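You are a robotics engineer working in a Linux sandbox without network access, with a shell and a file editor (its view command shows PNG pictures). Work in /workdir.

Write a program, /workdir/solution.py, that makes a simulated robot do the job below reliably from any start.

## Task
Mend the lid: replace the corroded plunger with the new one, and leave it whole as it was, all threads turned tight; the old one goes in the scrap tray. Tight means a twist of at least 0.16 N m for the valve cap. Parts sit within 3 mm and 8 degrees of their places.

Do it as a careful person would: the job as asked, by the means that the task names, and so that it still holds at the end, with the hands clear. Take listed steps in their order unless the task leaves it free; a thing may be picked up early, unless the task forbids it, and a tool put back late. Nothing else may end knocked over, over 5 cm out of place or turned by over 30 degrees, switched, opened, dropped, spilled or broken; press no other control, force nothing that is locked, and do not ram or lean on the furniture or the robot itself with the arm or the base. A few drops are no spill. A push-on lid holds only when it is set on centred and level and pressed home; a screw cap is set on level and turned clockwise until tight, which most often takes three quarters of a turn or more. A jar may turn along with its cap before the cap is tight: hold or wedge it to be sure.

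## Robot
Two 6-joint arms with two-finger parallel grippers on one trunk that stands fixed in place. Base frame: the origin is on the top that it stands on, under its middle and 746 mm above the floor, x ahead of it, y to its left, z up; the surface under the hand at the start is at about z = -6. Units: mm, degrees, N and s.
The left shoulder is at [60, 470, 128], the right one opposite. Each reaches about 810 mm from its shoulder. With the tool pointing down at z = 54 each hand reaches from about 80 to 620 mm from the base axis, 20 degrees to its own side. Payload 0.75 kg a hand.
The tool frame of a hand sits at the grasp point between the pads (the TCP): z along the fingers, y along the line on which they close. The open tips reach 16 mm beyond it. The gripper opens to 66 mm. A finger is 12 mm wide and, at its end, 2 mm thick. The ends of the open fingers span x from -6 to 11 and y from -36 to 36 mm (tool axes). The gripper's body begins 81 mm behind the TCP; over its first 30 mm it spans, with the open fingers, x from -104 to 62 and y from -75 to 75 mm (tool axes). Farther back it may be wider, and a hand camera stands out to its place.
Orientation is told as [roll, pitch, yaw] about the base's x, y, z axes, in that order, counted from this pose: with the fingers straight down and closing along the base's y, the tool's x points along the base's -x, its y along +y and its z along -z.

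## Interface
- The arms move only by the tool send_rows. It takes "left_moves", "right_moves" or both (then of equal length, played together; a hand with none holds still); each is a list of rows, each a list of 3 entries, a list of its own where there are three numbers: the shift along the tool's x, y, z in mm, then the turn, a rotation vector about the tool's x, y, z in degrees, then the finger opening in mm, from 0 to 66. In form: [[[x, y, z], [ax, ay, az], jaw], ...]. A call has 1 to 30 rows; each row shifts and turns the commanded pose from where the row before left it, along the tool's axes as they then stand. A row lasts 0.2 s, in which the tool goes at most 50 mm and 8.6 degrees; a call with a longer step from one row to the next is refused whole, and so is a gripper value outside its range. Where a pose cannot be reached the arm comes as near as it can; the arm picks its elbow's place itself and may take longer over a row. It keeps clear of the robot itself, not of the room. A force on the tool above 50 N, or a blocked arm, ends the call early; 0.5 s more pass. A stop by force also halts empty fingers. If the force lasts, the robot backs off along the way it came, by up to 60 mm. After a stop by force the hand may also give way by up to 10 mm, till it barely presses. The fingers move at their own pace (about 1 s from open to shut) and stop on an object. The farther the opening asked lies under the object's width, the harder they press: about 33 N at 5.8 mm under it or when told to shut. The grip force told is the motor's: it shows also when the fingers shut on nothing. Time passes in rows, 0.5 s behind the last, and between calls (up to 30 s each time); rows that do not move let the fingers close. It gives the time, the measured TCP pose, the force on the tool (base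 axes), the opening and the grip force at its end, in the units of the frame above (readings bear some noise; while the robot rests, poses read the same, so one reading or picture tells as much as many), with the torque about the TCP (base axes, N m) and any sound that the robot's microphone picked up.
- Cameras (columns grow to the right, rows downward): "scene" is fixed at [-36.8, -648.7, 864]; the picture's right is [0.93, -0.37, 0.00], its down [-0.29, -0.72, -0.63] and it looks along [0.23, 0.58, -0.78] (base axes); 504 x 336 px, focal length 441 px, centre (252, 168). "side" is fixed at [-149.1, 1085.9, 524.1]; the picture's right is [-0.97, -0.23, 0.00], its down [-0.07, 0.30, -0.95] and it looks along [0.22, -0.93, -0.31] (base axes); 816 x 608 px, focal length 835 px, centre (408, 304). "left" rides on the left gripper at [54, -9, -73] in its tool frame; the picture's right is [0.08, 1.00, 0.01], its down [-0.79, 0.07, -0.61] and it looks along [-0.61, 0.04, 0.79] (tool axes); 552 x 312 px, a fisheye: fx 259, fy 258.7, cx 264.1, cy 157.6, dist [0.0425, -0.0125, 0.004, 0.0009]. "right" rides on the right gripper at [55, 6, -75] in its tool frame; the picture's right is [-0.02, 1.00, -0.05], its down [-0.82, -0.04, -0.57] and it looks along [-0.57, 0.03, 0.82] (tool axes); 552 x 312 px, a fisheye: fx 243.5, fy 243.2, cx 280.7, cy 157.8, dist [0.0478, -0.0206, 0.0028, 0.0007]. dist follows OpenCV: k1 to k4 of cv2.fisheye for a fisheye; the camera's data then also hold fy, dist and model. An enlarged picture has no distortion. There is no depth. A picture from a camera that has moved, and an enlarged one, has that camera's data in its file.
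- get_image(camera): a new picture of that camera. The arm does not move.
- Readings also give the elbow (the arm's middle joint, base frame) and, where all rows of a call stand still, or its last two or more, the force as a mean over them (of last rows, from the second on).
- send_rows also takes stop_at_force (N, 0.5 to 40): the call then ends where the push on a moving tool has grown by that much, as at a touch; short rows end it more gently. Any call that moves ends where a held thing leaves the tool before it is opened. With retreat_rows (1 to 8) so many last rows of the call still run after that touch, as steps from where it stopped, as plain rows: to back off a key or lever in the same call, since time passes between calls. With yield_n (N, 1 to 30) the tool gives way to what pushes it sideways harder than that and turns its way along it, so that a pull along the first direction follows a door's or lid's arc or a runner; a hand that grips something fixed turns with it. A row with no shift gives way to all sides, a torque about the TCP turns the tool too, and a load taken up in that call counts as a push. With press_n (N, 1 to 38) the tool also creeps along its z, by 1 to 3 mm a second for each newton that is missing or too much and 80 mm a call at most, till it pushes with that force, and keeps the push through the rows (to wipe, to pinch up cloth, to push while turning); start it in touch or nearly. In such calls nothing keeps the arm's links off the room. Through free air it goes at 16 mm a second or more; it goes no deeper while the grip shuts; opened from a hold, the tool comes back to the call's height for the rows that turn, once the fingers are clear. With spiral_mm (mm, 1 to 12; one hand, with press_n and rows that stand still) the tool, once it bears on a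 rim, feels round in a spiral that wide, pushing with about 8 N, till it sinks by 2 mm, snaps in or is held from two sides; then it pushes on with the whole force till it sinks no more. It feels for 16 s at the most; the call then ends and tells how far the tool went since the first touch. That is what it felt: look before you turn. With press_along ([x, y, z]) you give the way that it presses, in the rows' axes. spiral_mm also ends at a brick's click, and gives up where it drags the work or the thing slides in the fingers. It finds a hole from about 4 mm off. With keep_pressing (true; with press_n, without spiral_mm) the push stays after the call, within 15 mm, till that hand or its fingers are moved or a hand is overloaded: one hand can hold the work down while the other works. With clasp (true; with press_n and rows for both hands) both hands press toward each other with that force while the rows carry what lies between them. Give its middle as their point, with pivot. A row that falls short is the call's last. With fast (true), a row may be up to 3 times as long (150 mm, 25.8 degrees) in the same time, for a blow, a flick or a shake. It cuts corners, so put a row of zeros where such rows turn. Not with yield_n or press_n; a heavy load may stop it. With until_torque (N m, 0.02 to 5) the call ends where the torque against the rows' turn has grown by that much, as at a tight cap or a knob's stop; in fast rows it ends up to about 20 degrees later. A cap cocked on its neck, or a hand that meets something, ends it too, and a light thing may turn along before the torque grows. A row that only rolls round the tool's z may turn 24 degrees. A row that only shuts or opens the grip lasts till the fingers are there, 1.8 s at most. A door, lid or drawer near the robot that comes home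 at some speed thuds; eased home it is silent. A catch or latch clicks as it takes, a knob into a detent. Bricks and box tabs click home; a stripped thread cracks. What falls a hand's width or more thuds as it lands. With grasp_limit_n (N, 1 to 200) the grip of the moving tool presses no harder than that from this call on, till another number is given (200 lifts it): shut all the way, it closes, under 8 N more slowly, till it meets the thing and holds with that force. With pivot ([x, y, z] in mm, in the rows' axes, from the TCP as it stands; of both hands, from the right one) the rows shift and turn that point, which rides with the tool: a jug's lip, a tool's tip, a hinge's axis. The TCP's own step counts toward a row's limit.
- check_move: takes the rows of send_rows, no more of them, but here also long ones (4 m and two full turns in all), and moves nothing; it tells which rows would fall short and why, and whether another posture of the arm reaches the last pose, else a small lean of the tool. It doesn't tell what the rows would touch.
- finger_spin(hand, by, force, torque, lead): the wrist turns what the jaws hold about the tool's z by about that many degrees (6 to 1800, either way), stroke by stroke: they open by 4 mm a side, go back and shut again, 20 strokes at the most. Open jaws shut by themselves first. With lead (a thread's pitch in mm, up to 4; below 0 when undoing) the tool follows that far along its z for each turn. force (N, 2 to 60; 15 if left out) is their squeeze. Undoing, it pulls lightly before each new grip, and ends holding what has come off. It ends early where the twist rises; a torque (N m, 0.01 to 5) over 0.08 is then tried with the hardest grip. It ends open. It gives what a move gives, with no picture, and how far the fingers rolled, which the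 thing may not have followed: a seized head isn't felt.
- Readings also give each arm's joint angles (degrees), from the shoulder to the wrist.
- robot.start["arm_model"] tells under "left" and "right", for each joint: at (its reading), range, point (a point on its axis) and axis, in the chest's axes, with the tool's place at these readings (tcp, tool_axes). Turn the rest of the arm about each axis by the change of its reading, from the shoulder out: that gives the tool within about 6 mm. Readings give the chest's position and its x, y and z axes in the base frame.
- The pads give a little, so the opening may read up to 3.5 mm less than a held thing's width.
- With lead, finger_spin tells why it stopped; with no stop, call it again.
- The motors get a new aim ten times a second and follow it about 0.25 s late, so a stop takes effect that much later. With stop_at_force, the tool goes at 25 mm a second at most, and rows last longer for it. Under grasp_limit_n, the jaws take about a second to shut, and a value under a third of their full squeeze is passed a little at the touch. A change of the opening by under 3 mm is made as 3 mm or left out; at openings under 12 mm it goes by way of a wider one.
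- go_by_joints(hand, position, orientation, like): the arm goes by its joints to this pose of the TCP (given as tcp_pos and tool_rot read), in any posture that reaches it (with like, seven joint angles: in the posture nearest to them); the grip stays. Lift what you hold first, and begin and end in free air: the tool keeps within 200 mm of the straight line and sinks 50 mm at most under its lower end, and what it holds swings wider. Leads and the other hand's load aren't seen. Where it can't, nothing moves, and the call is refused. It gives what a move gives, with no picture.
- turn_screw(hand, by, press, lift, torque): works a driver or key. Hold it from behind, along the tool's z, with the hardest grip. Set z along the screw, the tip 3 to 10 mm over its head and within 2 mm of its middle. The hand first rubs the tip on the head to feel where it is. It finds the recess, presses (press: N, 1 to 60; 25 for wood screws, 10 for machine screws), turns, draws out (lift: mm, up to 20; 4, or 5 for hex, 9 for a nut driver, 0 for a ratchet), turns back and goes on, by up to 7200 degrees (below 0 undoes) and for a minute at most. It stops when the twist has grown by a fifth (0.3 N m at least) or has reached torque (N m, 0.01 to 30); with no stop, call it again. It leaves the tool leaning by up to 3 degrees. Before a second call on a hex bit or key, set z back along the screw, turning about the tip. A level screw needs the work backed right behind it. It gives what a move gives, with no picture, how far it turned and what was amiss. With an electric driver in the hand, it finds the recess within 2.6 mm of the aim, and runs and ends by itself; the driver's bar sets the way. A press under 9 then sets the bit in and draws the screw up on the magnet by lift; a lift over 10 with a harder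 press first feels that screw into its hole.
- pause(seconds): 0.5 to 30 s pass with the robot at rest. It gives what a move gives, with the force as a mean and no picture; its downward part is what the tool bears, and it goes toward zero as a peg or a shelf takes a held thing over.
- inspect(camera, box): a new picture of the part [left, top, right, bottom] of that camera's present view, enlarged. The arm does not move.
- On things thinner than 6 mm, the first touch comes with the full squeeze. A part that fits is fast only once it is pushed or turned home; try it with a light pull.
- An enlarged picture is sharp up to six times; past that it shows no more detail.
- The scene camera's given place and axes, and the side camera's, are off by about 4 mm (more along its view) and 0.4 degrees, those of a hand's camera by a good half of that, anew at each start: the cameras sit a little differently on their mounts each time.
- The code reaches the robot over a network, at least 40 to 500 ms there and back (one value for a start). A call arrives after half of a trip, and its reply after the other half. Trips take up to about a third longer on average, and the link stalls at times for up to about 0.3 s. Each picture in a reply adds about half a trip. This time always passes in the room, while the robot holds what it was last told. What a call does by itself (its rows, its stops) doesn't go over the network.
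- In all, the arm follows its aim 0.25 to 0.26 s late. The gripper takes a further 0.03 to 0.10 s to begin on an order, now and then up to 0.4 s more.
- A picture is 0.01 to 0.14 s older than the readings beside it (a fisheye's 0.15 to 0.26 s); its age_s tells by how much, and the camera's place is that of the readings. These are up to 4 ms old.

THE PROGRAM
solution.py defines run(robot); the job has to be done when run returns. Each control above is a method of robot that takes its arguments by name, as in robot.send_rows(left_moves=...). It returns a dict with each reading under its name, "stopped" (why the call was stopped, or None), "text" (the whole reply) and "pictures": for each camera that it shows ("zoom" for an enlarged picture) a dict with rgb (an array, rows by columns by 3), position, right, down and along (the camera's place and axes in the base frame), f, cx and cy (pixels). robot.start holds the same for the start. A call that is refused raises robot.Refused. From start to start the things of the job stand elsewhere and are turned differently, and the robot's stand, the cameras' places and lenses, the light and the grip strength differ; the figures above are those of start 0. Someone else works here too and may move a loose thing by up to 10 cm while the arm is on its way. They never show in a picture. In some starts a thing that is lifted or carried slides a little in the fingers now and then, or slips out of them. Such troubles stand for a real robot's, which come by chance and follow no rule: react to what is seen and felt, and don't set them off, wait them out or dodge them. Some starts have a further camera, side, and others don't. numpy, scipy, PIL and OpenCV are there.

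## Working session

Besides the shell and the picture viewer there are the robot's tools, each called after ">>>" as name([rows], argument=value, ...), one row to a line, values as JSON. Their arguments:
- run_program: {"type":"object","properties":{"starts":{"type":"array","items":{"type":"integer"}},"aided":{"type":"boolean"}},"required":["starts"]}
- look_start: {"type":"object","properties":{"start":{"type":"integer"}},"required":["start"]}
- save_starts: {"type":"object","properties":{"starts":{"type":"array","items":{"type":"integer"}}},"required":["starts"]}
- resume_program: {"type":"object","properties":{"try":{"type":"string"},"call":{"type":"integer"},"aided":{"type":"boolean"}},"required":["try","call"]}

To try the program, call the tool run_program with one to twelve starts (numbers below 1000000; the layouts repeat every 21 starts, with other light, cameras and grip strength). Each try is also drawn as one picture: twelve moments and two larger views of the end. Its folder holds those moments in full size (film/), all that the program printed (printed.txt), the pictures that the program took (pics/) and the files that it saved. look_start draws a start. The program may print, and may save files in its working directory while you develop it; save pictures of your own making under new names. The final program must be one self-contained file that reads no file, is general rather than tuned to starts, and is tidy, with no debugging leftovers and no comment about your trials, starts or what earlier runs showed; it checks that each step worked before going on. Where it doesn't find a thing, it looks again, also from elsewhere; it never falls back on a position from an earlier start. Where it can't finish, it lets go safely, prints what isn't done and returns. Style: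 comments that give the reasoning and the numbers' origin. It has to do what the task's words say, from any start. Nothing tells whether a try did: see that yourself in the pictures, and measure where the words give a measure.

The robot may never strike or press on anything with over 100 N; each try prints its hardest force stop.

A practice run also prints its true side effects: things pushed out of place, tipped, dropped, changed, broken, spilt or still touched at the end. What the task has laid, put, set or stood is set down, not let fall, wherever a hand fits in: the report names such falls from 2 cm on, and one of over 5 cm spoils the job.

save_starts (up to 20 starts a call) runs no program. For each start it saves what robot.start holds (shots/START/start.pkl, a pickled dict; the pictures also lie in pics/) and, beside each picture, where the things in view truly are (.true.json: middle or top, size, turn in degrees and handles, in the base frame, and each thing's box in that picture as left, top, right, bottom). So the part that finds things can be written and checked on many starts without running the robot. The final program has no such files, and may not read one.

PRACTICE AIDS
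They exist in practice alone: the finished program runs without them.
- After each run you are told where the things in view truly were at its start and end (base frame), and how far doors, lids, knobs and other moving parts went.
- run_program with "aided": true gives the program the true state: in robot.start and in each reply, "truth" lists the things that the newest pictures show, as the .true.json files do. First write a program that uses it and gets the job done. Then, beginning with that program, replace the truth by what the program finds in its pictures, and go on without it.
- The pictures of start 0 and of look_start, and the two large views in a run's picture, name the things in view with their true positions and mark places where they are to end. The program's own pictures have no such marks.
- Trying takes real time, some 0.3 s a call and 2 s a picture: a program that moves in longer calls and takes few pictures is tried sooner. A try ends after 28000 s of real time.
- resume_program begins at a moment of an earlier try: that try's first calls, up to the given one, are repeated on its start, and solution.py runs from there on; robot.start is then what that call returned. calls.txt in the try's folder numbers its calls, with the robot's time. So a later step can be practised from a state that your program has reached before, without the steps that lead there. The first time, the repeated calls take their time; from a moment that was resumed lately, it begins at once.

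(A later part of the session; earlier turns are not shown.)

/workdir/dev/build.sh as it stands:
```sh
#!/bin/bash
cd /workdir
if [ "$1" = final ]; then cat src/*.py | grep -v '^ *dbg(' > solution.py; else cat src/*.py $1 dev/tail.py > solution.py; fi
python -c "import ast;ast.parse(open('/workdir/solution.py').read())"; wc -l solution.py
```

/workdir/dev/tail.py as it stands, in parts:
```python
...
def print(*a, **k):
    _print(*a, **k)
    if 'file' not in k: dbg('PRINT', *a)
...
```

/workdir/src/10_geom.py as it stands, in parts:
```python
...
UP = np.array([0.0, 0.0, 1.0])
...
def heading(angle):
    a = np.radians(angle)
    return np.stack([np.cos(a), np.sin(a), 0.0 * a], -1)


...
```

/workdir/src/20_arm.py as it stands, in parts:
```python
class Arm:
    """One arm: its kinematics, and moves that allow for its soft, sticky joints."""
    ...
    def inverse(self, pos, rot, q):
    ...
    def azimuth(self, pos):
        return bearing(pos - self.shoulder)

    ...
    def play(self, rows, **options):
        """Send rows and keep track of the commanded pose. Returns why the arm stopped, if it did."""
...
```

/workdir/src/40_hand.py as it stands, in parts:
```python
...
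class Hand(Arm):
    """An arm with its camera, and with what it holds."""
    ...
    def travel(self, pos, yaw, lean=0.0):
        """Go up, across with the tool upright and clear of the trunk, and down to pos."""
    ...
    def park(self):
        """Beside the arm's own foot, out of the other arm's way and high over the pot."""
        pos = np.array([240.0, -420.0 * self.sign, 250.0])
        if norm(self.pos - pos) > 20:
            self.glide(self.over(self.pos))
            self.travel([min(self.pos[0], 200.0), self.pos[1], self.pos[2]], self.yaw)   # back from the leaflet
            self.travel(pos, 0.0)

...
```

```bash
cd /workdir && cat $(ls -d runs/*_start2 | tail -1)/exp.txt
```

```text
J5 +1 lag -0.53  0.30 -0.37  0.70  0.13 -0.63 | q  78.3  36.8  53.8  -0.1  89.6 -81.6 | later  0.0  0.0  0.0  0.0  0.0  0.0 [167.6  45.8 129.9] [ -3.1 -11.8  -2.9]
J5 +1 lag -0.53  0.30 -0.37  0.60  0.18 -0.63 | q  78.3  36.8  53.8   0.0  89.7 -81.6 | later  0.0  0.0  0.0  0.0  0.0  0.0 [167.2  45.5 129.9] [-2.8 -8.9 -2. ]
J5 +1 lag -0.53  0.30 -0.37  0.60  0.33 -0.63 | q  78.3  36.8  53.8   0.0  89.7 -81.6 | later  0.0  0.0  0.0  0.0  0.0  0.0 [167.2  45.4 129.9] [ -3.1 -10.6  -2. ]
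J5 +1 lag -0.43  0.30 -0.47  0.60  0.58 -0.63 | q  78.2  36.8  53.9   0.0  89.6 -81.6 | later  0.0  0.0  0.0  0.0  0.0  0.0 [167.6  45.6 129.7] [0.3 7.5 3.3]
J5 +1 lag -0.43  0.30 -0.47  0.60  0.13 -0.63 | q  78.2  36.8  53.9   0.0  90.2 -81.6 | later  0.0  0.0 -0.1  0.0  0.1  0.0 [167.   43.1 129.7] [ -2.6 -11.7  -1.9]
J5 +1 lag -0.43  0.30 -0.47  0.60  0.18 -0.63 | q  78.2  36.8  53.9   0.0  90.3 -81.6 | later  0.0  0.0  0.0  0.0  0.0  0.0 [167.   42.9 129.7] [-0.5 -2.6  1.8]
J5 +1 lag -0.33  0.30 -0.27  0.50 -0.07 -0.53 | q  78.1  36.8  53.7   0.1  90.7 -81.7 | later  0.0  0.0  0.0  0.0  0.0  0.0 [167.5  41.9 129.7] [ -4.6 -15.2  -3.3]
J5 +1 lag -0.33  0.30 -0.37  0.50  0.08 -0.53 | q  78.1  36.8  53.8   0.1  90.7 -81.7 | later  0.0  0.0  0.0  0.0  0.0  0.0 [167.5  41.9 129.7] [-2.1 -4.7  0.4]
J5 +1 lag -0.33  0.30 -0.37  0.50  0.33 -0.53 | q  78.1  36.8  53.8   0.1  90.6 -81.7 | later  0.0  0.0  0.0  0.0 -0.1  0.0 [167.6  42.3 129.7] [-0.8  4.2  2.4]
J5 +1 lag -0.33  0.30 -0.37  0.50  0.58 -0.53 | q  78.1  36.8  53.8   0.1  90.5 -81.7 | later  0.0  0.0  0.0  0.0  0.0  0.0 [167.6  42.3 129.7] [0.  4.8 2.1]
J5 -1 lag -0.33  0.30 -0.37  0.50  0.43 -0.53 | q  78.1  36.8  53.8   0.1  90.5 -81.7 | later  0.0  0.0  0.0  0.0  0.0  0.0 [167.6  42.3 129.7] [0.5 3.9 3.4]
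J5 -1 lag -0.33  0.30 -0.37  0.50  0.28 -0.53 | q  78.1  36.8  53.8   0.1  90.5 -81.7 | later  0.0  0.0  0.0  0.0  0.0  0.0 [167.6  42.4 129.7] [ 0.3 -1.3 -0.1]
J5 -1 lag -0.33  0.30 -0.37  0.50  0.03 -0.53 | q  78.1  36.8  53.8   0.1  90.6 -81.7 | later  0.0  0.0  0.0  0.0  0.0  0.0 [167.6  42.1 129.7] [ -3.2 -10.9  -2.6]
J5 -1 lag -0.33  0.30 -0.37  0.50 -0.12 -0.53 | q  78.1  36.8  53.8   0.1  90.6 -81.7 | later  0.0  0.0  0.0  0.0  0.0  0.0 [167.6  42.1 129.7] [ -4.5 -11.9  -1.5]
J5 -1 lag -0.33  0.30 -0.37  0.50  0.03 -0.53 | q  78.1  36.8  53.8   0.1  90.3 -81.7 | later  0.0  0.0  0.0  0.0 -0.1  0.0 [167.5  43.1 129.7] [-1.5 -4.8  1.1]
J5 -1 lag -0.33  0.30 -0.37  0.50 -0.02 -0.53 | q  78.1  36.8  53.8   0.1  90.2 -81.7 | later  0.0  0.0  0.0  0.0  0.0  0.0 [167.6  43.3 129.7] [-1.8 -6.3 -1.1]
J5 -1 lag -0.33  0.30 -0.37  0.50 -0.17 -0.53 | q  78.1  36.8  53.8   0.1  90.2 -81.7 | later  0.0  0.0  0.0  0.0  0.0  0.0 [167.6  43.3 129.7] [-1.4 -6.2 -0.6]
J5 -1 lag -0.33  0.20 -0.27  0.40 -0.02 -0.53 | q  78.1  36.9  53.7   0.2  89.9 -81.7 | later  0.0  0.0  0.0  0.0  0.0  0.0 [167.8  45.  129.9] [-1.2 -3.1 -0.4]
J5 -1 lag -0.33  0.20 -0.27  0.40 -0.17 -0.53 | q  78.1  36.9  53.7   0.2  89.9 -81.7 | later  0.0  0.0  0.0  0.0  0.0  0.0 [167.8  45.  129.9] [ -4.1 -13.9  -3.1]
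J5 -1 lag -0.33  0.10  0.13  0.40 -0.42 -0.53 | q  78.1  37.0  53.3   0.2  90.0 -81.7 | later  0.0  0.0  0.0  0.0  0.0  0.0 [167.9  45.7 129.7] [ -3.5 -15.8  -3.4]
J3 +1 lag -0.33  0.10  0.18  0.40 -0.22 -0.53 | q  78.1  37.0  53.4   0.2  89.8 -81.7 | later  0.0  0.0  0.0  0.0  0.0  0.0 [168.1  46.2 129.8] [-1.4 -0.4  1.9]
J3 +1 lag -0.33  0.10  0.33  0.40 -0.22 -0.53 | q  78.1  37.0  53.4   0.2  89.8 -81.7 | later  0.0  0.0  0.0  0.0  0.0  0.0 [168.1  46.2 129.8] [-1.3 -0.9  0.6]
J3 +1 lag -0.33  0.10  0.28  0.40  0.08 -0.53 | q  78.1  37.0  53.6   0.2  89.5 -81.7 | later  0.0  0.0  0.0  0.0  0.0  0.0 [168.1  46.5 128.9] [0.  6.4 3.2]
J3 +1 lag -0.33  0.10  0.13  0.50 -0.02 -0.53 | q  78.1  37.0  53.9   0.1  89.6 -81.7 | later  0.0  0.0  0.0  0.0  0.0  0.0 [168.   45.  127.2] [ 0.1 -2.6 -0.7]
J3 +1 lag -0.33  0.10  0.28  0.50 -0.02 -0.53 | q  78.1  37.0  53.9   0.1  89.6 -81.7 | later  0.0  0.0  0.0  0.0  0.0  0.0 [168.   45.  127.2] [0.4 4.  2.4]
J3 +1 lag -0.33  0.10 -0.07  0.50  0.28 -0.53 | q  78.1  37.0  54.4   0.1  89.3 -81.7 | later  0.0  0.0  0.0  0.0  0.0  0.0 [168.   44.7 124.7] [1.1 7.2 2.2]
J3 +1 lag -0.33  0.10 -0.32  0.50  0.58 -0.53 | q  78.1  37.0  54.8   0.1  89.0 -81.7 | later  0.0  0.0  0.0  0.0  0.0  0.0 [167.6  43.7 122.3] [1.6 9.4 3. ]
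J3 +1 lag -0.33  0.10  0.03  0.50 -0.32 -0.53 | q  78.1  37.0  54.6   0.1  89.9 -81.7 | later  0.0  0.0  0.0  0.0  0.0  0.0 [167.3  41.6 123.3] [ -2.5 -12.3  -2.7]
J3 +1 lag -0.33  0.10  0.18  0.50 -0.12 -0.53 | q  78.1  37.0  54.6   0.1  89.7 -81.7 | later  0.0  0.0  0.0  0.0  0.0  0.0 [167.5  42.2 123.3] [-0.1 -1.   0.9]
J3 +1 lag -0.33  0.10  0.33  0.50 -0.12 -0.53 | q  78.1  37.0  54.6   0.1  89.7 -81.7 | later  0.0  0.0  0.0  0.0  0.0  0.0 [167.5  42.2 123.3] [-1.3 -1.3  1.3]
J3 -1 lag -0.33  0.10  0.18  0.50 -0.12 -0.53 | q  78.1  37.0  54.6   0.1  89.7 -81.7 | later  0.0  0.0  0.0  0.0  0.0  0.0 [167.5  42.2 123.3] [-1.4 -1.3  2.4]
J3 -1 lag -0.33  0.10  0.03  0.50 -0.32 -0.53 | q  78.1  37.0  54.6   0.1  89.9 -81.7 | later  0.0  0.0  0.0  0.0  0.0  0.0 [167.4  41.8 123.3] [ -1.8 -11.5  -1.9]
J3 -1 lag -0.33  0.10 -0.12  0.50  0.08 -0.53 | q  78.1  37.0  54.6   0.1  89.5 -81.7 | later  0.0  0.0  0.0  0.0  0.0  0.0 [167.5  42.9 123.1] [-0.5 -0.5  1. ]
J3 -1 lag -0.33  0.10 -0.27  0.50 -0.02 -0.53 | q  78.1  37.0  54.6   0.1  89.6 -81.7 | later  0.0  0.0  0.0  0.0  0.0  0.0 [167.5  42.5 123.2] [-2.1 -8.6 -2.4]
J3 -1 lag -0.33  0.10 -0.12  0.50 -0.22 -0.53 | q  78.1  37.0  54.3   0.1  89.8 -81.7 | later  0.0  0.0  0.0  0.0  0.0  0.0 [167.3  43.1 124.8] [ -4.3 -14.5  -2.7]
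J3 -1 lag -0.33  0.00 -0.17  0.40 -0.22 -0.53 | q  78.1  37.1  54.2   0.2  89.8 -81.7 | later  0.0  0.0  0.0  0.0  0.0  0.0 [167.4  43.5 125.5] [-2.5 -7.5 -2. ]
J3 -1 lag -0.33  0.00 -0.12  0.40 -0.32 -0.53 | q  78.1  37.1  54.0   0.2  89.9 -81.7 | later  0.0  0.0  0.0  0.0  0.0  0.0 [167.7  43.9 126.5] [ -3.8 -14.   -3.2]
J3 -1 lag -0.33  0.00 -0.27  0.40 -0.32 -0.53 | q  78.1  37.1  54.0   0.2  89.9 -81.7 | later  0.0  0.0  0.0  0.0  0.0  0.0 [167.6  43.9 126.5] [ -2.7 -10.7  -3.3]
J3 -1 lag -0.33  0.00 -0.42  0.60 -0.12 -0.53 | q  78.1  37.1  54.0   0.0  89.7 -81.7 | later  0.0  0.0  0.0  0.0  0.0  0.0 [168.4  44.5 126.4] [-2.2 -8.8 -2.3]
J3 -1 lag -0.33  0.00 -0.37  0.60 -0.12 -0.53 | q  78.1  37.1  53.8   0.0  89.7 -81.7 | later  0.0  0.0  0.0  0.0  0.0  0.0 [168.4  45.3 127.5] [ -2.8 -13.1  -4.2]
J2 +1 lag -0.33  0.20 -0.37  0.60  0.08 -0.53 | q  78.1  37.1  53.8   0.0  89.5 -81.7 | later  0.0  0.0  0.0  0.0  0.0  0.0 [168.6  45.9 127.4] [-1.2 -2.8 -0.7]
J2 +1 lag -0.33  0.40 -0.37  0.60  0.38 -0.53 | q  78.1  37.1  53.8   0.0  89.2 -81.7 | later  0.0  0.0  0.0  0.0  0.0  0.0 [168.9  46.9 127.6] [0.3 1.2 2.4]
J2 +1 lag -0.33  0.60 -0.37  0.60  0.08 -0.53 | q  78.1  37.1  53.8   0.0  89.5 -81.7 | later  0.0  0.0  0.0  0.0  0.0  0.0 [168.6  45.6 126.8] [-2.6 -6.9 -0.1]
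J2 +1 lag -0.33  0.50 -0.37  0.60  0.08 -0.53 | q  78.1  37.4  53.8   0.0  89.5 -81.7 | later  0.0  0.0  0.0  0.0  0.0  0.0 [168.8  45.9 124.5] [ -2.9 -10.3   0.4]
J2 +1 lag -0.33  0.70 -0.37  0.50  0.38 -0.53 | q  78.1  37.4  53.8   0.1  89.2 -81.7 | later  0.0  0.0  0.0  0.0  0.0  0.0 [168.4  46.7 124.2] [-1.3 -4.3  1.4]
J2 +1 lag -0.33  0.60 -0.37  0.50  0.18 -0.53 | q  78.1  37.7  53.8   0.1  89.4 -81.7 | later  0.0  0.0  0.0  0.0  0.0  0.0 [168.5  46.  121.3] [ -3.  -10.2  -1.6]
J2 +1 lag -0.33  0.30 -0.27  0.50 -0.12 -0.53 | q  78.1  38.2  53.7   0.1  89.7 -81.7 | later  0.0  0.0  0.0  0.0  0.0  0.0 [168.4  45.5 117.4] [ -3.9 -15.6  -3.6]
J2 +1 lag -0.33  0.50 -0.27  0.50  0.08 -0.53 | q  78.1  38.2  53.7   0.1  89.5 -81.7 | later  0.0  0.0  0.0  0.0  0.0  0.0 [168.8  45.9 117.5] [-1.9 -6.9  0.4]
J2 +1 lag -0.33  0.40 -0.27  0.50  0.08 -0.53 | q  78.1  38.5  53.7   0.1  89.5 -81.7 | later  0.0  0.0  0.0  0.0  0.0  0.0 [168.7  45.8 114.9] [ -2.3 -10.8  -0.7]
J2 +1 lag -0.33  0.60 -0.27  0.60  0.18 -0.53 | q  78.1  38.5  53.7   0.0  89.4 -81.7 | later  0.0  0.0  0.0  0.0  0.0  0.0 [168.8  46.2 114.7] [-0.1 -4.9  1.1]
J2 -1 lag -0.33  0.40 -0.27  0.60 -0.02 -0.53 | q  78.1  38.5  53.7   0.0  89.6 -81.7 | later  0.0  0.0  0.0  0.0  0.0  0.0 [168.6  45.7 114.7] [-2.3 -9.  -0.7]
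J2 -1 lag -0.33  0.10  0.13  0.60 -0.52 -0.53 | q  78.1  38.6  53.3   0.0  90.1 -81.7 | later  0.0  0.0  0.0  0.0  0.0  0.0 [168.5  45.3 115.3] [ -3.  -14.9  -2.9]
J2 -1 lag -0.33 -0.10  0.13  0.50 -0.32 -0.53 | q  78.1  38.6  53.3   0.1  89.9 -81.7 | later  0.0  0.0  0.0  0.0  0.0  0.0 [168.6  46.  115.3] [-1.8 -1.6 -0.1]
J2 -1 lag -0.33 -0.30  0.13  0.50 -0.52 -0.53 | q  78.1  38.6  53.3   0.1  90.1 -81.7 | later  0.0  0.0  0.0  0.0  0.0  0.0 [168.3  45.3 115.2] [-2.8 -8.4 -2.6]
J2 -1 lag -0.33 -0.50 -0.17  0.50  0.28 -0.53 | q  78.1  38.6  53.6   0.1  89.3 -81.7 | later  0.0  0.0  0.0  0.0  0.0  0.0 [168.7  46.9 113.8] [ 3.4 14.2  1.7]
J2 -1 lag -0.33 -0.70 -0.17  0.50  0.18 -0.53 | q  78.1  38.6  53.6   0.1  89.4 -81.7 | later  0.0  0.0  0.0  0.0  0.0  0.0 [168.6  46.6 113.8] [ 1.7  9.6 -0.7]
J2 -1 lag -0.33 -0.90 -0.17  0.50 -0.22 -0.53 | q  78.1  38.6  53.6   0.1  89.8 -81.7 | later  0.0  0.0  0.0  0.0  0.0  0.0 [168.3  45.4 113.8] [-1.5 -4.2 -3.3]
J2 -1 lag -0.33 -0.80 -0.47  0.50  0.48 -0.53 | q  78.1  38.3  53.9   0.1  89.1 -81.7 | later  0.0  0.0  0.0  0.0  0.0  0.0 [168.7  46.8 115.8] [ 4.1 18.8  1.5]
J2 -1 lag -0.33 -1.00 -0.37  0.50  0.28 -0.53 | q  78.1  38.3  53.8   0.1  89.3 -81.7 | later  0.0  0.0  0.0  0.0  0.0  0.0 [168.3  46.  115.8] [ 0.5  4.8 -2.8]
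J2 -1 lag -0.33 -1.20 -0.17  0.50 -0.22 -0.53 | q  78.1  38.3  53.6   0.1  89.8 -81.7 | later  0.0  0.0  0.0  0.0  0.0  0.0 [168.3  45.5 117.1] [ 0.3  0.9 -4.6]
J1 +1 lag -0.18 -0.90 -0.17  0.50  0.28 -0.43 | q  78.1  38.0  53.6   0.1  89.3 -81.8 | later  0.0  0.0  0.0  0.0  0.0  0.0 [168.7  47.2 119.8] [ 3.1 16.5  0.8]
J1 +1 lag -0.03 -0.90 -0.17  0.50  0.38 -0.43 | q  78.1  38.0  53.6   0.1  89.2 -81.8 | later  0.0  0.0  0.0  0.0  0.0  0.0 [168.7  47.3 119.8] [ 3.2 16.6  0.5]
J1 +1 lag  0.02 -0.80 -0.27  0.50  0.48 -0.43 | q  78.2  37.9  53.7   0.1  89.1 -81.8 | later  0.0  0.0  0.0  0.0  0.0  0.0 [168.2  47.2 119.9] [ 4.8 16.9  1.8]
J1 +1 lag  0.07 -0.80 -0.37  0.60  0.38 -0.43 | q  78.3  37.9  53.8   0.0  89.2 -81.8 | later  0.1  0.0  0.0 -0.1  0.1  0.0 [167.2  47.4 120. ] [ 3.1 12.7 -0.7]
J1 +1 lag  0.02 -0.80 -0.37  0.70  0.28 -0.43 | q  78.5  37.9  53.8  -0.1  89.3 -81.8 | later  0.0  0.0  0.0  0.0  0.0  0.0 [165.9  46.9 120.1] [ 2.1 11.1  0.4]
J1 +1 lag  0.07 -0.80 -0.37  0.70  0.28 -0.43 | q  78.6  37.9  53.8  -0.1  89.3 -81.8 | later  0.0  0.0  0.0  0.0  0.0  0.0 [164.3  47.4 120. ] [ 2.   5.4 -2.4]
J1 +1 lag  0.22 -0.80 -0.37  0.40  0.08 -0.43 | q  78.6  37.9  53.8   0.2  89.5 -81.8 | later  0.0  0.0  0.0  0.0  0.0  0.0 [163.   47.1 120. ] [ 0.4  1.4 -2.4]
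J1 +1 lag  0.27 -0.80 -0.37  0.40 -0.02 -0.43 | q  78.7  37.9  53.8   0.2  89.6 -81.8 | later  0.1  0.0  0.0  0.0  0.0  0.0 [162.1  46.9 119.9] [ 0.6 -0.1 -2.7]
J1 +1 lag  0.12 -0.80 -0.37  0.40 -0.02 -0.43 | q  79.0  37.9  53.8   0.2  89.6 -81.8 | later  0.0  0.0  0.0  0.0  0.0  0.0 [160.2  47.2 119.9] [ 0.6  1.5 -2.4]
J1 +1 lag  0.27 -0.80 -0.37  0.40 -0.02 -0.43 | q  79.0  37.9  53.8   0.2  89.6 -81.8 | later  0.0  0.0  0.0  0.0  0.0  0.0 [159.2  47.4 120.1] [ 1.2  0.8 -1.6]
J1 -1 lag  0.02 -0.80 -0.37  0.40 -0.02 -0.43 | q  79.1  37.9  53.8   0.2  89.6 -81.8 | later  0.0  0.0  0.0  0.0  0.0  0.0 [159.2  47.4 120.1] [ 1.4  3.4 -1.5]
J1 -1 lag -0.13 -0.80 -0.37  0.40 -0.02 -0.43 | q  79.1  37.9  53.8   0.2  89.6 -81.8 | later  0.0  0.0  0.0  0.0  0.0  0.0 [159.2  47.4 120.1] [-1.4 -1.  -2.5]
J1 -1 lag -0.28 -0.80 -0.37  0.40 -0.02 -0.33 | q  79.1  37.9  53.8   0.2  89.6 -81.9 | later  0.0  0.0  0.0  0.0  0.0  0.0 [159.2  47.4 120.1] [-0.7  0.4 -3.8]
J1 -1 lag -0.43 -0.80 -0.37  0.40 -0.02 -0.33 | q  79.1  37.9  53.8   0.2  89.6 -81.9 | later  0.0  0.0  0.0  0.0  0.0  0.0 [159.2  47.4 120.1] [-1.   3.2 -2.7]
J1 -1 lag -0.48 -0.80 -0.37  0.40 -0.02 -0.33 | q  79.0  37.9  53.8   0.2  89.6 -81.9 | later  0.0  0.0  0.0  0.0  0.0  0.0 [159.8  47.3 120.3] [-1.4 -3.6 -4.6]
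J1 -1 lag -0.43 -0.70 -0.37  0.40 -0.02 -0.23 | q  78.8  37.8  53.8   0.2  89.6 -82.0 | later  0.0  0.0  0.0  0.0  0.0  0.0 [161.3  47.1 120.2] [ 0.   5.4 -0.7]
J1 -1 lag -0.48 -0.70 -0.37  0.40  0.18 -0.23 | q  78.7  37.8  53.8   0.2  89.4 -82.0 | later  0.0  0.0  0.0  0.0  0.0  0.0 [162.6  47.2 120.3] [ 0.6  3.1 -1.9]
J1 -1 lag -0.53 -0.70 -0.37  0.40  0.18 -0.23 | q  78.6  37.8  53.8   0.2  89.4 -82.0 | later  0.0  0.0  0.0  0.0  0.0  0.0 [163.8  47.3 120.3] [ 1.5  8.3 -0.9]
J1 -1 lag -0.48 -0.70 -0.37  0.40  0.18 -0.23 | q  78.4  37.8  53.8   0.2  89.4 -82.0 | later  0.0  0.0  0.0  0.0  0.0  0.0 [165.8  46.8 120.2] [ 0.8 10.6 -0.7]
J1 -1 lag -0.53 -0.70 -0.27  0.60 -0.22 -0.23 | q  78.3  37.8  53.7   0.0  89.8 -82.0 | later  0.0  0.0  0.0  0.0  0.0  0.0 [166.7  45.3 120.4] [-2.4 -3.5 -5.4]
```

```bash
cd /workdir && cat > dev/e14.py <<'EOF'
def run(robot):
    L=Hand(robot,'left'); a=Hand(robot,'right'); L.park()
    p=np.array([165,46,130.]); a.travel(p,a.azimuth(p))
    f=open('exp.txt','w')
    def rec(tag):
        c=a.inverse(*a.aim,a.q)
        o=robot.pause(seconds=2); qr=np.array(o['right_joint angles'])[Arm.JOINTS]
        F=np.array(o['right_contact_force']); r=heading(a.azimuth(p))
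        print(tag,'lag',' '.join('%5.2f'%x for x in (c-qr)[[1,2,4]]),'| q',' '.join('%5.1f'%x for x in qr[[1,2,4]]),'| r %.1f z %.1f'%((a.pos-p)@r,a.pos[2]),'| F %.1f %.1f'%(F@r,F[2]),'M',o['right_moment'][0],file=f)
    def go(tag,*rows):
        a.play([(np.array(s,float),np.array(t,float)) for s,t in rows]); rec(tag)
    Z=[0,0,0]
    for i in range(3): go('zero',(Z,Z))
    for s in [1]*12+[-1]*12: go('x%+d'%s,([.25*s,0,0],Z))
    for s in [1]*12+[-1]*12: go('p%+d'%s,(Z,[0,.1*s,0]))
    for i in range(5): go('updown',([0,0,-15],Z),(Z,Z),([0,0,15],Z))
    for i in range(5): go('flick',(Z,[0,2,0]),(Z,[0,-2,0]))
EOF
dev/build.sh dev/e14.py
```

```text
1529 solution.py
```

>>> run_program(starts=[2], aided=true)

```text
start 2: the program ran to its end; ended at 240 s after 131 calls; force stops 0; side effects: none; picture: runs/022_start2/film.png
truly, at the start (base frame, mm): aluminium cooker lid middle [190.0, 63.0, 14.0], turned -97.0 degrees; vent weight middle [195.0, 99.0, 30.0], turned -97.0 degrees; new plunger middle [223.0, 215.0, 7.0], turned -101.0 degrees; valve cap middle [186.0, 26.0, 37.0], turned 116.0 degrees; scrap top [67.0, -163.0, -3.0], turned -103.0 degrees; lid leaflet middle [438.0, 39.0, 135.0], turned -110.0 degrees; scrap tray middle [67.0, -163.0, 4.0], turned -103.0 degrees; lidless cooker pot middle [376.0, -412.0, 77.0], turned -80.0 degrees
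truly, at the end (base frame, mm): aluminium cooker lid middle [190.0, 63.0, 14.0], turned -97.0 degrees; vent weight middle [195.0, 99.0, 30.0], turned -97.0 degrees; new plunger middle [223.0, 215.0, 7.0], turned -101.0 degrees; valve cap middle [186.0, 26.0, 37.0], turned 116.0 degrees; scrap top [67.0, -163.0, -3.0], turned -103.0 degrees; scrap tray middle [67.0, -163.0, 4.0], turned -103.0 degrees; lid leaflet middle [438.0, 39.0, 135.0], turned -110.0 degrees
```

```bash
cd /workdir && cat $(ls -d runs/*_start2 | tail -1)/exp.txt
```

```text
zero lag  0.24 -0.11 -0.38 | q  37.0  53.3  90.3 | r -0.6 z 130.5 | F -13.5 -3.1 M 0.1
zero lag  0.24 -0.11 -0.38 | q  37.0  53.3  90.3 | r -0.6 z 130.5 | F -13.4 -3.4 M 0.07
zero lag  0.24 -0.11 -0.38 | q  37.0  53.3  90.3 | r -0.6 z 130.5 | F -13.4 -3.2 M 0.09
x+1 lag  0.17  0.01 -0.43 | q  37.0  53.3  90.3 | r -0.6 z 130.5 | F -13.7 -2.1 M 0.07
x+1 lag  0.10  0.14 -0.49 | q  37.0  53.3  90.3 | r -0.6 z 130.5 | F -13.7 -2.2 M 0.06
x+1 lag  0.03  0.26 -0.54 | q  37.0  53.3  90.3 | r -0.6 z 130.5 | F -13.1 -1.8 M 0.08
x+1 lag -0.03  0.38 -0.59 | q  37.0  53.3  90.3 | r -0.6 z 130.5 | F -14.5 -2.4 M 0.07
x+1 lag -0.10  0.50 -0.64 | q  37.0  53.3  90.3 | r -0.6 z 130.5 | F -14.4 -3.4 M 0.05
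x+1 lag -0.17  0.62 -0.70 | q  37.0  53.3  90.3 | r -0.6 z 130.5 | F -5.9 -0.2 M -0.06
x+1 lag -0.24  0.75 -0.75 | q  37.0  53.3  90.3 | r -0.6 z 130.5 | F -5.7 -0.4 M -0.08
x+1 lag -0.31  0.87 -0.80 | q  37.0  53.3  90.3 | r -0.6 z 130.5 | F -6.0 0.1 M -0.07
x+1 lag -0.38  0.99 -0.75 | q  37.0  53.3  90.2 | r -0.3 z 130.5 | F 3.5 1.6 M -0.12
x+1 lag -0.45  1.11 -0.70 | q  37.0  53.3  90.1 | r -0.1 z 130.5 | F 4.9 2.6 M -0.1
x+1 lag -0.52  1.23 -0.75 | q  37.0  53.3  90.1 | r -0.1 z 130.5 | F 5.8 3.1 M -0.09
x+1 lag -0.58  1.05 -0.71 | q  37.0  53.6  90.0 | r -0.4 z 129.2 | F 8.2 2.7 M -0.11
x-1 lag -0.52  0.93 -0.65 | q  37.0  53.6  90.0 | r -0.4 z 129.1 | F 4.8 1.8 M -0.08
x-1 lag -0.45  0.81 -0.60 | q  37.0  53.6  90.0 | r -0.4 z 129.1 | F 4.0 2.4 M -0.11
x-1 lag -0.38  0.69 -0.55 | q  37.0  53.6  90.0 | r -0.4 z 129.1 | F -2.7 0.1 M 0.04
x-1 lag -0.31  0.57 -0.50 | q  37.0  53.6  90.0 | r -0.4 z 129.1 | F -2.6 -0.5 M 0.06
x-1 lag -0.24  0.45 -0.15 | q  37.0  53.6  89.7 | r -0.6 z 129.1 | F 7.3 3.3 M -0.17
x-1 lag -0.17  0.32 -0.10 | q  37.0  53.6  89.7 | r 0.7 z 129.2 | F 7.0 2.4 M -0.09
x-1 lag -0.10  0.20 -0.04 | q  37.0  53.6  89.7 | r 0.7 z 129.2 | F 4.1 1.5 M -0.09
x-1 lag -0.03  0.08  0.01 | q  37.0  53.6  89.7 | r 0.7 z 129.2 | F 4.3 1.2 M -0.05
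x-1 lag  0.03 -0.04  0.06 | q  37.0  53.6  89.7 | r 0.7 z 129.2 | F 5.0 2.4 M -0.05
x-1 lag  0.10 -0.16  0.01 | q  37.0  53.6  89.8 | r 0.2 z 129.2 | F -9.3 -1.5 M 0.05
x-1 lag  0.17 -0.29  0.07 | q  37.0  53.6  89.8 | r 0.2 z 129.2 | F -8.3 -2.2 M 0.0
x-1 lag  0.24 -0.41  0.12 | q  37.0  53.6  89.8 | r 0.2 z 129.2 | F -8.6 -2.2 M 0.02
p+1 lag  0.34 -0.58  0.29 | q  37.0  53.6  89.8 | r 0.2 z 129.2 | F -7.9 -1.6 M 0.0
p+1 lag  0.34 -0.35 -0.13 | q  37.1  53.2  90.4 | r -0.6 z 130.1 | F -15.2 -3.1 M 0.08
p+1 lag  0.44 -0.53  0.04 | q  37.1  53.2  90.4 | r -0.7 z 130.1 | F -16.7 -2.5 M 0.08
p+1 lag  0.54 -0.70  0.22 | q  37.1  53.2  90.4 | r -0.7 z 130.1 | F -16.4 -3.5 M 0.1
p+1 lag  0.64 -0.87  0.39 | q  37.1  53.2  90.4 | r -0.7 z 130.1 | F -16.1 -3.0 M 0.1
p+1 lag  0.74 -1.05  0.57 | q  37.1  53.2  90.4 | r -0.7 z 130.1 | F -10.2 -1.9 M 0.0
p+1 lag  0.54 -0.72  0.14 | q  37.4  52.7  91.0 | r -1.1 z 130.1 | F -14.6 -3.5 M 0.08
p+1 lag  0.34 -0.30  0.02 | q  37.7  52.1  91.3 | r 0.2 z 130.5 | F -15.9 -3.7 M 0.08
p+1 lag  0.44 -0.48  0.20 | q  37.7  52.1  91.3 | r 0.2 z 130.5 | F -16.3 -2.9 M 0.15
p+1 lag  0.54 -0.65  0.37 | q  37.7  52.1  91.3 | r 0.2 z 130.5 | F -16.1 -4.2 M 0.08
p+1 lag  0.34 -0.23 -0.05 | q  38.0  51.5  91.9 | r 0.1 z 130.7 | F -14.6 -2.5 M 0.13
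p+1 lag  0.44 -0.41  0.13 | q  38.0  51.5  91.9 | r 0.1 z 130.7 | F -14.8 -3.7 M 0.09
p-1 lag  0.34 -0.23 -0.05 | q  38.0  51.5  91.9 | r 0.1 z 130.7 | F -14.2 -2.6 M 0.08
p-1 lag  0.24 -0.05 -0.23 | q  38.0  51.5  91.9 | r 0.1 z 130.7 | F -14.1 -3.4 M 0.1
p-1 lag  0.14  0.12 -0.40 | q  38.0  51.5  91.9 | r 0.1 z 130.7 | F -15.0 -3.2 M 0.09
p-1 lag  0.04  0.30 -0.58 | q  38.0  51.5  91.9 | r 0.1 z 130.7 | F -13.8 -4.2 M 0.04
p-1 lag -0.06  0.48 -0.26 | q  38.0  51.5  91.4 | r 1.9 z 130.6 | F 2.3 2.1 M -0.12
p-1 lag -0.16  0.65 -0.43 | q  38.0  51.5  91.4 | r 2.0 z 130.6 | F 4.4 1.3 M -0.11
p-1 lag -0.26  0.83 -0.61 | q  38.0  51.5  91.4 | r 2.0 z 130.6 | F 3.9 2.2 M -0.13
p-1 lag -0.36  1.00 -0.78 | q  38.0  51.5  91.4 | r 2.0 z 130.6 | F 3.5 1.6 M -0.13
p-1 lag -0.46  0.27 -0.06 | q  38.0  52.4  90.5 | r 2.3 z 126.1 | F 7.5 1.0 M 0.06
p-1 lag -0.56  0.45 -0.23 | q  38.0  52.4  90.5 | r 2.2 z 126.1 | F 8.0 1.5 M 0.07
p-1 lag -0.66  0.62 -0.41 | q  38.0  52.4  90.5 | r 2.2 z 126.1 | F 8.7 1.5 M 0.06
p-1 lag -0.76  0.69 -0.38 | q  38.0  52.5  90.3 | r 2.2 z 125.4 | F 12.2 2.3 M -0.14
updown lag -0.76  0.79 -0.38 | q  38.0  52.4  90.3 | r 2.4 z 126.3 | F 11.7 3.4 M -0.06
updown lag -0.76  0.49 -0.28 | q  38.0  52.7  90.2 | r 1.7 z 124.6 | F 11.2 1.9 M -0.11
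updown lag -0.76  0.59 -0.28 | q  38.0  52.6  90.2 | r 2.0 z 125.1 | F 12.5 2.7 M -0.09
updown lag -0.76  0.59 -0.38 | q  38.0  52.6  90.3 | r 1.8 z 124.9 | F 13.9 1.4 M -0.07
updown lag -0.76  0.39 -0.28 | q  38.0  52.8  90.2 | r 1.6 z 124.4 | F 13.5 1.7 M -0.11
flick lag -0.76  0.59 -0.48 | q  38.0  52.6  90.4 | r 1.7 z 125.4 | F 12.5 2.5 M -0.11
flick lag -0.76  0.19 -0.18 | q  38.0  53.0  90.1 | r 1.0 z 122.8 | F 11.6 1.0 M -0.12
flick lag -0.86  1.09 -0.68 | q  38.1  52.1  90.6 | r 2.6 z 126.4 | F 12.4 2.6 M -0.15
flick lag -0.86  0.29 -0.18 | q  38.1  52.9  90.1 | r 1.6 z 122.5 | F 15.1 2.0 M -0.17
flick lag -0.86  0.19  0.02 | q  38.1  53.0  89.9 | r 2.0 z 123.2 | F 16.7 2.7 M -0.12
```

```bash
cd /workdir && cat > dev/e14.py <<'EOF'
def run(robot):
    L=Hand(robot,'left'); a=Hand(robot,'right'); L.park()
    p=np.array([165,-60,160.]); a.travel(p,a.azimuth(p))
    f=open('exp.txt','w'); Z=[0,0,0]; r=heading(a.azimuth(p)); t=np.cross(UP,r)
    def series(tag,*calls):
        R=[]
        for rows in calls:
            a.play([(np.array(s,float),np.array(t,float)) for s,t in rows]); o=robot.log[-1][2]
            c=a.inverse(*a.aim,a.q); qr=np.array(o['right_joint angles'])[Arm.JOINTS]
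            R.append(np.r_[c[[1,2,4,5]],qr[[1,2,4,5]],(a.pos-p)@r,(a.pos-p)@t,a.pos[2],a.force@r,a.force[2]])
        R=np.array(R); R[:,:11]-=R[0,:11]; print(tag,file=f)
        for n,v in zip('c2 c3 c5 c6 q2 q3 q5 q6 r t z Fr Fz'.split(),R.T):
            if np.ptp(v)>.15: print('%2s'%n,''.join('%4.0f'%(x*(1 if n[0]=='F' else 10)) for x in v),file=f)
    series('x',*[[([s,0,0],Z)] for s in [1]*12+[-1]*12])
    series('z',*[[([0,0,s],Z)] for s in [1]*24])
    series('pitch',*[[(Z,[0,.1,0])] for s in range(36)])
    series('roll',*[[(Z,[0,0,.1])] for s in range(24)])
    series('jiggle',*[[(Z,[0,0,s*1.5])] for s in [1,-1]*8])
EOF
dev/build.sh dev/e14.py
```

```text
1530 solution.py
```

>>> run_program(starts=[2], aided=true)

```text
start 2: the program ran to its end; ended at 130 s after 133 calls; force stops 0; side effects: none; picture: runs/023_start2/film.png
truly, at the start (base frame, mm): aluminium cooker lid middle [190.0, 63.0, 14.0], turned -97.0 degrees; vent weight middle [195.0, 99.0, 30.0], turned -97.0 degrees; new plunger middle [223.0, 215.0, 7.0], turned -101.0 degrees; valve cap middle [186.0, 26.0, 37.0], turned 116.0 degrees; scrap top [67.0, -163.0, -3.0], turned -103.0 degrees; lid leaflet middle [438.0, 39.0, 135.0], turned -110.0 degrees; scrap tray middle [67.0, -163.0, 4.0], turned -103.0 degrees; lidless cooker pot middle [376.0, -412.0, 77.0], turned -80.0 degrees
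truly, at the end (base frame, mm): aluminium cooker lid middle [190.0, 63.0, 14.0], turned -97.0 degrees; vent weight middle [195.0, 99.0, 30.0], turned -97.0 degrees; new plunger middle [223.0, 215.0, 7.0], turned -101.0 degrees; valve cap middle [186.0, 26.0, 37.0], turned 116.0 degrees; scrap top [67.0, -163.0, -3.0], turned -103.0 degrees; scrap tray middle [67.0, -163.0, 4.0], turned -103.0 degrees; lid leaflet middle [438.0, 39.0, 135.0], turned -110.0 degrees; lidless cooker pot middle [376.0, -412.0, 77.0], turned -80.0 degrees
```

```bash
cd /workdir && cat $(ls -d runs/*_start2 | tail -1)/exp.txt
```

```text
x
c2    0  -2  -4  -6  -8 -10 -11 -13 -15 -17 -19 -21 -19 -17 -15 -13 -11 -10  -8  -6  -4  -2  -0   2
c3    0   3   6   8  11  14  16  19  22  24  27  30  27  24  22  19  16  14  11   8   6   3   0  -3
c5    0  -1  -2  -2  -3  -4  -5  -6  -6  -7  -8  -9  -8  -7  -6  -6  -5  -4  -3  -2  -2  -1  -0   1
q2    0   0   0   0   0   0   0  -3  -3  -7  -8 -10 -11 -11 -11 -11 -11 -11 -10  -9  -7  -4  -2  -1
q3    0   0   0   3   5   9  12  14  16  21  21  24  25  25  25  25  22  19  15  13  11   7   4   1
q5    0  -1  -1  -2  -3  -4  -6  -6  -7  -8  -8  -8  -8  -8  -8  -8  -7  -6  -5  -4  -3  -2  -1   0
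 r    0   0   3  -6 -10 -24 -33 -43 -52 -67 -70 -81 -84 -84 -84 -86 -78 -67 -54 -50 -40 -23 -14  -7
 t    0  -2  -3  -2  -4  -4  -4  -5  -4  -7  -6  -9  -9  -9  -9  -9  -6  -8  -3  -7  -5  -5  -6  -5
 z    0   0   0 -16 -28 -46 -61 -55 -59 -58 -47 -50 -50 -50 -50 -50 -39 -20  -9  -7  -8  -4  -3  -6
Fr   -3  -0   3   7   9   9  12  12  11  12  12  12   6   4  -0  -3  -6  -8  -9 -11 -10 -10 -10 -11
Fz   -0   0   2   2   2   1   0   1   2   1   1   1  -0  -2  -2  -2  -4  -3  -3  -3  -4  -4  -3  -3
z
c2    0   0   1   1   1   2   2   2   3   3   3   4   4   5   5   5   6   6   7   7   7   8   8   9
c3    0   1   3   4   6   7   9  10  12  13  14  16  17  19  20  21  23  24  25  27  28  30  31  32
c5    0  -2  -4  -5  -7  -9 -11 -13 -14 -16 -18 -20 -21 -23 -25 -27 -29 -30 -32 -34 -36 -37 -39 -41
q2    0   0   0   1   1   1   1   1   2   3   3   3   3   5   5   5   5   6   6   6   7   7   7   7
q3    0   0   0   0   1   1   1   4   4   5   7   8   9  10  11  13  15  16  16  19  20  22  24  25
q5    0  -2  -4  -6  -7  -9 -11 -14 -14 -17 -18 -20 -21 -23 -25 -27 -29 -31 -31 -33 -35 -38 -40 -41
 r    0   7  12  21  25  31  35  32  35  40  38  38  38  43  43  40  36  39  39  35  39  39  39  39
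 t    0  -0   1  -2  -2  -2  -2  -1  -3  -3  -2  -2  -2  -2  -2  -2  -3  -3  -3  -3  -3  -3  -6  -1
 z    0  -3  -2  -9  -9 -11 -15 -28 -34 -44 -51 -67 -72 -79 -90-102-112-124-124-137-150-159-169-177
Fr  -10  -8  -6  -3  -1  -1   1   1  -0   2   2   2   2   2   1   1   1   0   2   1   1   2   2   1
Fz   -3  -1   0   1   3   2   3   4   3   4   3   4   3   3   4   4   4   4   3   3   4   4   4   3
pitch
c2    0   1   1   2   3   3   4   5   5   6   7   7   8   9   9  10  11  11  12  12  13  14  14  15  16  16  17  18  18  19  20  20  21  22  23  23
c3    0  -1  -2  -3  -4  -5  -6  -7  -8  -9 -10 -10 -11 -12 -13 -14 -15 -16 -17 -18 -19 -20 -21 -22 -23 -24 -25 -26 -27 -28 -29 -30 -31 -32 -33 -34
c5    0   1   3   4   5   6   8   9  10  12  13  14  16  17  18  19  21  22  23  25  26  27  29  30  31  32  34  35  36  38  39  40  41  43  44  45
q2    0   0   0   3   4   4   4   4   7   7   7   7  10  10  10  10  10  10  15  15  15  15  15  15  18  18  18  18  18  18  21  21  21  21  21  26
q3    0   0   0   0   0   0   0   0   0   0   0   0  -5  -5  -5  -5  -5  -5 -11 -11 -11 -11 -11 -11 -17 -17 -17 -17 -17 -17 -20 -20 -20 -20 -20 -26
q5    0   0   0   2   4   4   4   4  11   9   9   9  16  16  16  16  16  16  25  25  25  25  25  25  32  32  32  32  32  32  38  38  38  38  38  45
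 r    0   0   0 -12 -14 -14 -14 -14 -38 -33 -33 -33 -36 -36 -36 -36 -36 -36 -33 -33 -33 -33 -33 -33 -34 -33 -33 -33 -33 -33 -36 -36 -36 -36 -36 -32
 t    0   0   0  -2  -3  -3  -3  -3   5   4   4   4   4   4   4   4   4   4   4   4   4   4   4   4   5   5   5   5   5   5   4   4   4   4   4   3
 z    0   0   0 -24 -33 -33 -33 -33 -51 -50 -50 -50 -50 -50 -50 -50 -50 -50 -48 -48 -48 -48 -48 -48 -45 -45 -45 -45 -45 -45 -52 -52 -52 -52 -52 -60
Fr    1   2   1  -2  -5  -6  -5  -5  -9  -8  -7  -8 -10 -10  -9 -10 -11 -10 -10 -11 -11  -8  -8  -8 -10 -11 -10  -7  -7  -7 -10 -10 -11 -10 -11 -11
Fz    3   3   3   0   0  -0  -1  -1  -1  -2  -1  -1  -3  -3  -2  -2  -2  -3  -3  -2  -2  -2  -2  -1  -3  -1  -2  -1  -1  -2  -2  -3  -2  -2  -2  -3
roll
c6    0   1   2   3   4   5   6   7   8   9  10  11  12  13  14  15  16  17  18  19  20  21  22  23
q3    0  -2  -2  -2  -2  -2  -2  -2  -2  -2  -2  -2  -2  -2  -2  -2  -2  -2  -2  -2  -2  -2  -2  -2
q5    0   2   2   2   2   2   2   2   2   2   2   2   2   1   1   1   1  -1  -1  -1  -1  -1  -2  -3
q6    0   0   0   0   0   0   0   0   4   4   4   4   4   8   8   8   8  13  13  13  13  13  18  18
 r    0   2   2   2   2   2   2   2   2   2   2   2   2   6   6   6   6   8   8   8   8   8  13  19
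 z    0  10  10  10  10  10  10  10  10  10  10  10  10  10  10  10  10   8   8   8   8   8   8   8
Fr  -10 -11 -11  -6  -6  -6  -7  -6  -6  -6  -6  -6  -6  -5  -6  -6  -7  -5  -5  -5  -4  -4  -3   0
Fz   -2  -3  -2  -0  -1  -0  -1   0  -2  -1  -2  -1  -1   0  -1  -1  -0   0   0  -0  -0   1   1   1
jiggle
c6    0 -15  -0 -15  -0 -15  -0 -15  -0 -15  -0 -15  -0 -15  -0 -15
q5    0  -1  -2  -5  -3  -4  -5  -3  -3  -3  -5  -5  -4  -6  -5  -5
q6    0  -7   2  -4  -2  -5   0 -10   1  -8   2  -8  -1  -8   3  -7
 r    0   4   9  17  12  14  17  11  15  12  18  17  16  26  17  17
 t    0  -3  -5  -5  -1  -4  -4  -0  -7  -3  -4  -1 -11  -7  -6  -2
 z    0   0   0   0   1   0   0   1   1   2   1   1   0   0   2   2
Fr  -10  -5  -3  -2  -5   1   1  -5  -6  -8  -1  -4  -5  -2  -1  -1
Fz   -2  -0   0   0  -1   0   1   0  -0  -1   1  -0   0   1   0   0
```

```bash
cd /workdir && python - <<'EOF'
s=open('dev/e14.py').read()
s=s[:s.index("    series('x'")].replace('165,-60,160.','165,46,120.')
s+='''    W=[([0,2,0],Z),([0,-2,0],Z)]
    fl=lambda s:[(Z,[0,2*s,0]),(Z,[0,-2*s,0])]
    S=[1]*6+[-1]*6
    series('flick 0 / 1 / 3 wiggles',*[fl(s)+W*n for n in (0,1,3) for s in S])
    series('x',*[[([s,0,0],Z)] for s in [1]*10+[-1]*10+[.5]*12])
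    series('z',*[[([0,0,s],Z)] for s in [1.5]*12+[.5]*12])
    series('pitch+wiggle',*[[(Z,[0,.1,0])]+W for s in range(20)])
'''
open('dev/e14.py','w').write(s)
EOF
dev/build.sh dev/e14.py
```

```text
1532 solution.py
```

>>> run_program(starts=[2], aided=true)

```text
start 2: the program ran to its end; ended at 153 s after 121 calls; force stops 0; side effects: none; picture: runs/024_start2/film.png
truly, at the start (base frame, mm): aluminium cooker lid middle [190.0, 63.0, 14.0], turned -97.0 degrees; vent weight middle [195.0, 99.0, 30.0], turned -97.0 degrees; new plunger middle [223.0, 215.0, 7.0], turned -101.0 degrees; valve cap middle [186.0, 26.0, 37.0], turned 116.0 degrees; scrap top [67.0, -163.0, -3.0], turned -103.0 degrees; lid leaflet middle [438.0, 39.0, 135.0], turned -110.0 degrees; scrap tray middle [67.0, -163.0, 4.0], turned -103.0 degrees; lidless cooker pot middle [376.0, -412.0, 77.0], turned -80.0 degrees
truly, at the end (base frame, mm): aluminium cooker lid middle [190.0, 63.0, 14.0], turned -97.0 degrees; vent weight middle [195.0, 99.0, 30.0], turned -97.0 degrees; new plunger middle [223.0, 215.0, 7.0], turned -101.0 degrees; valve cap middle [186.0, 26.0, 37.0], turned 116.0 degrees; scrap top [67.0, -163.0, -3.0], turned -103.0 degrees; scrap tray middle [67.0, -163.0, 4.0], turned -103.0 degrees; lid leaflet middle [438.0, 39.0, 135.0], turned -110.0 degrees
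```

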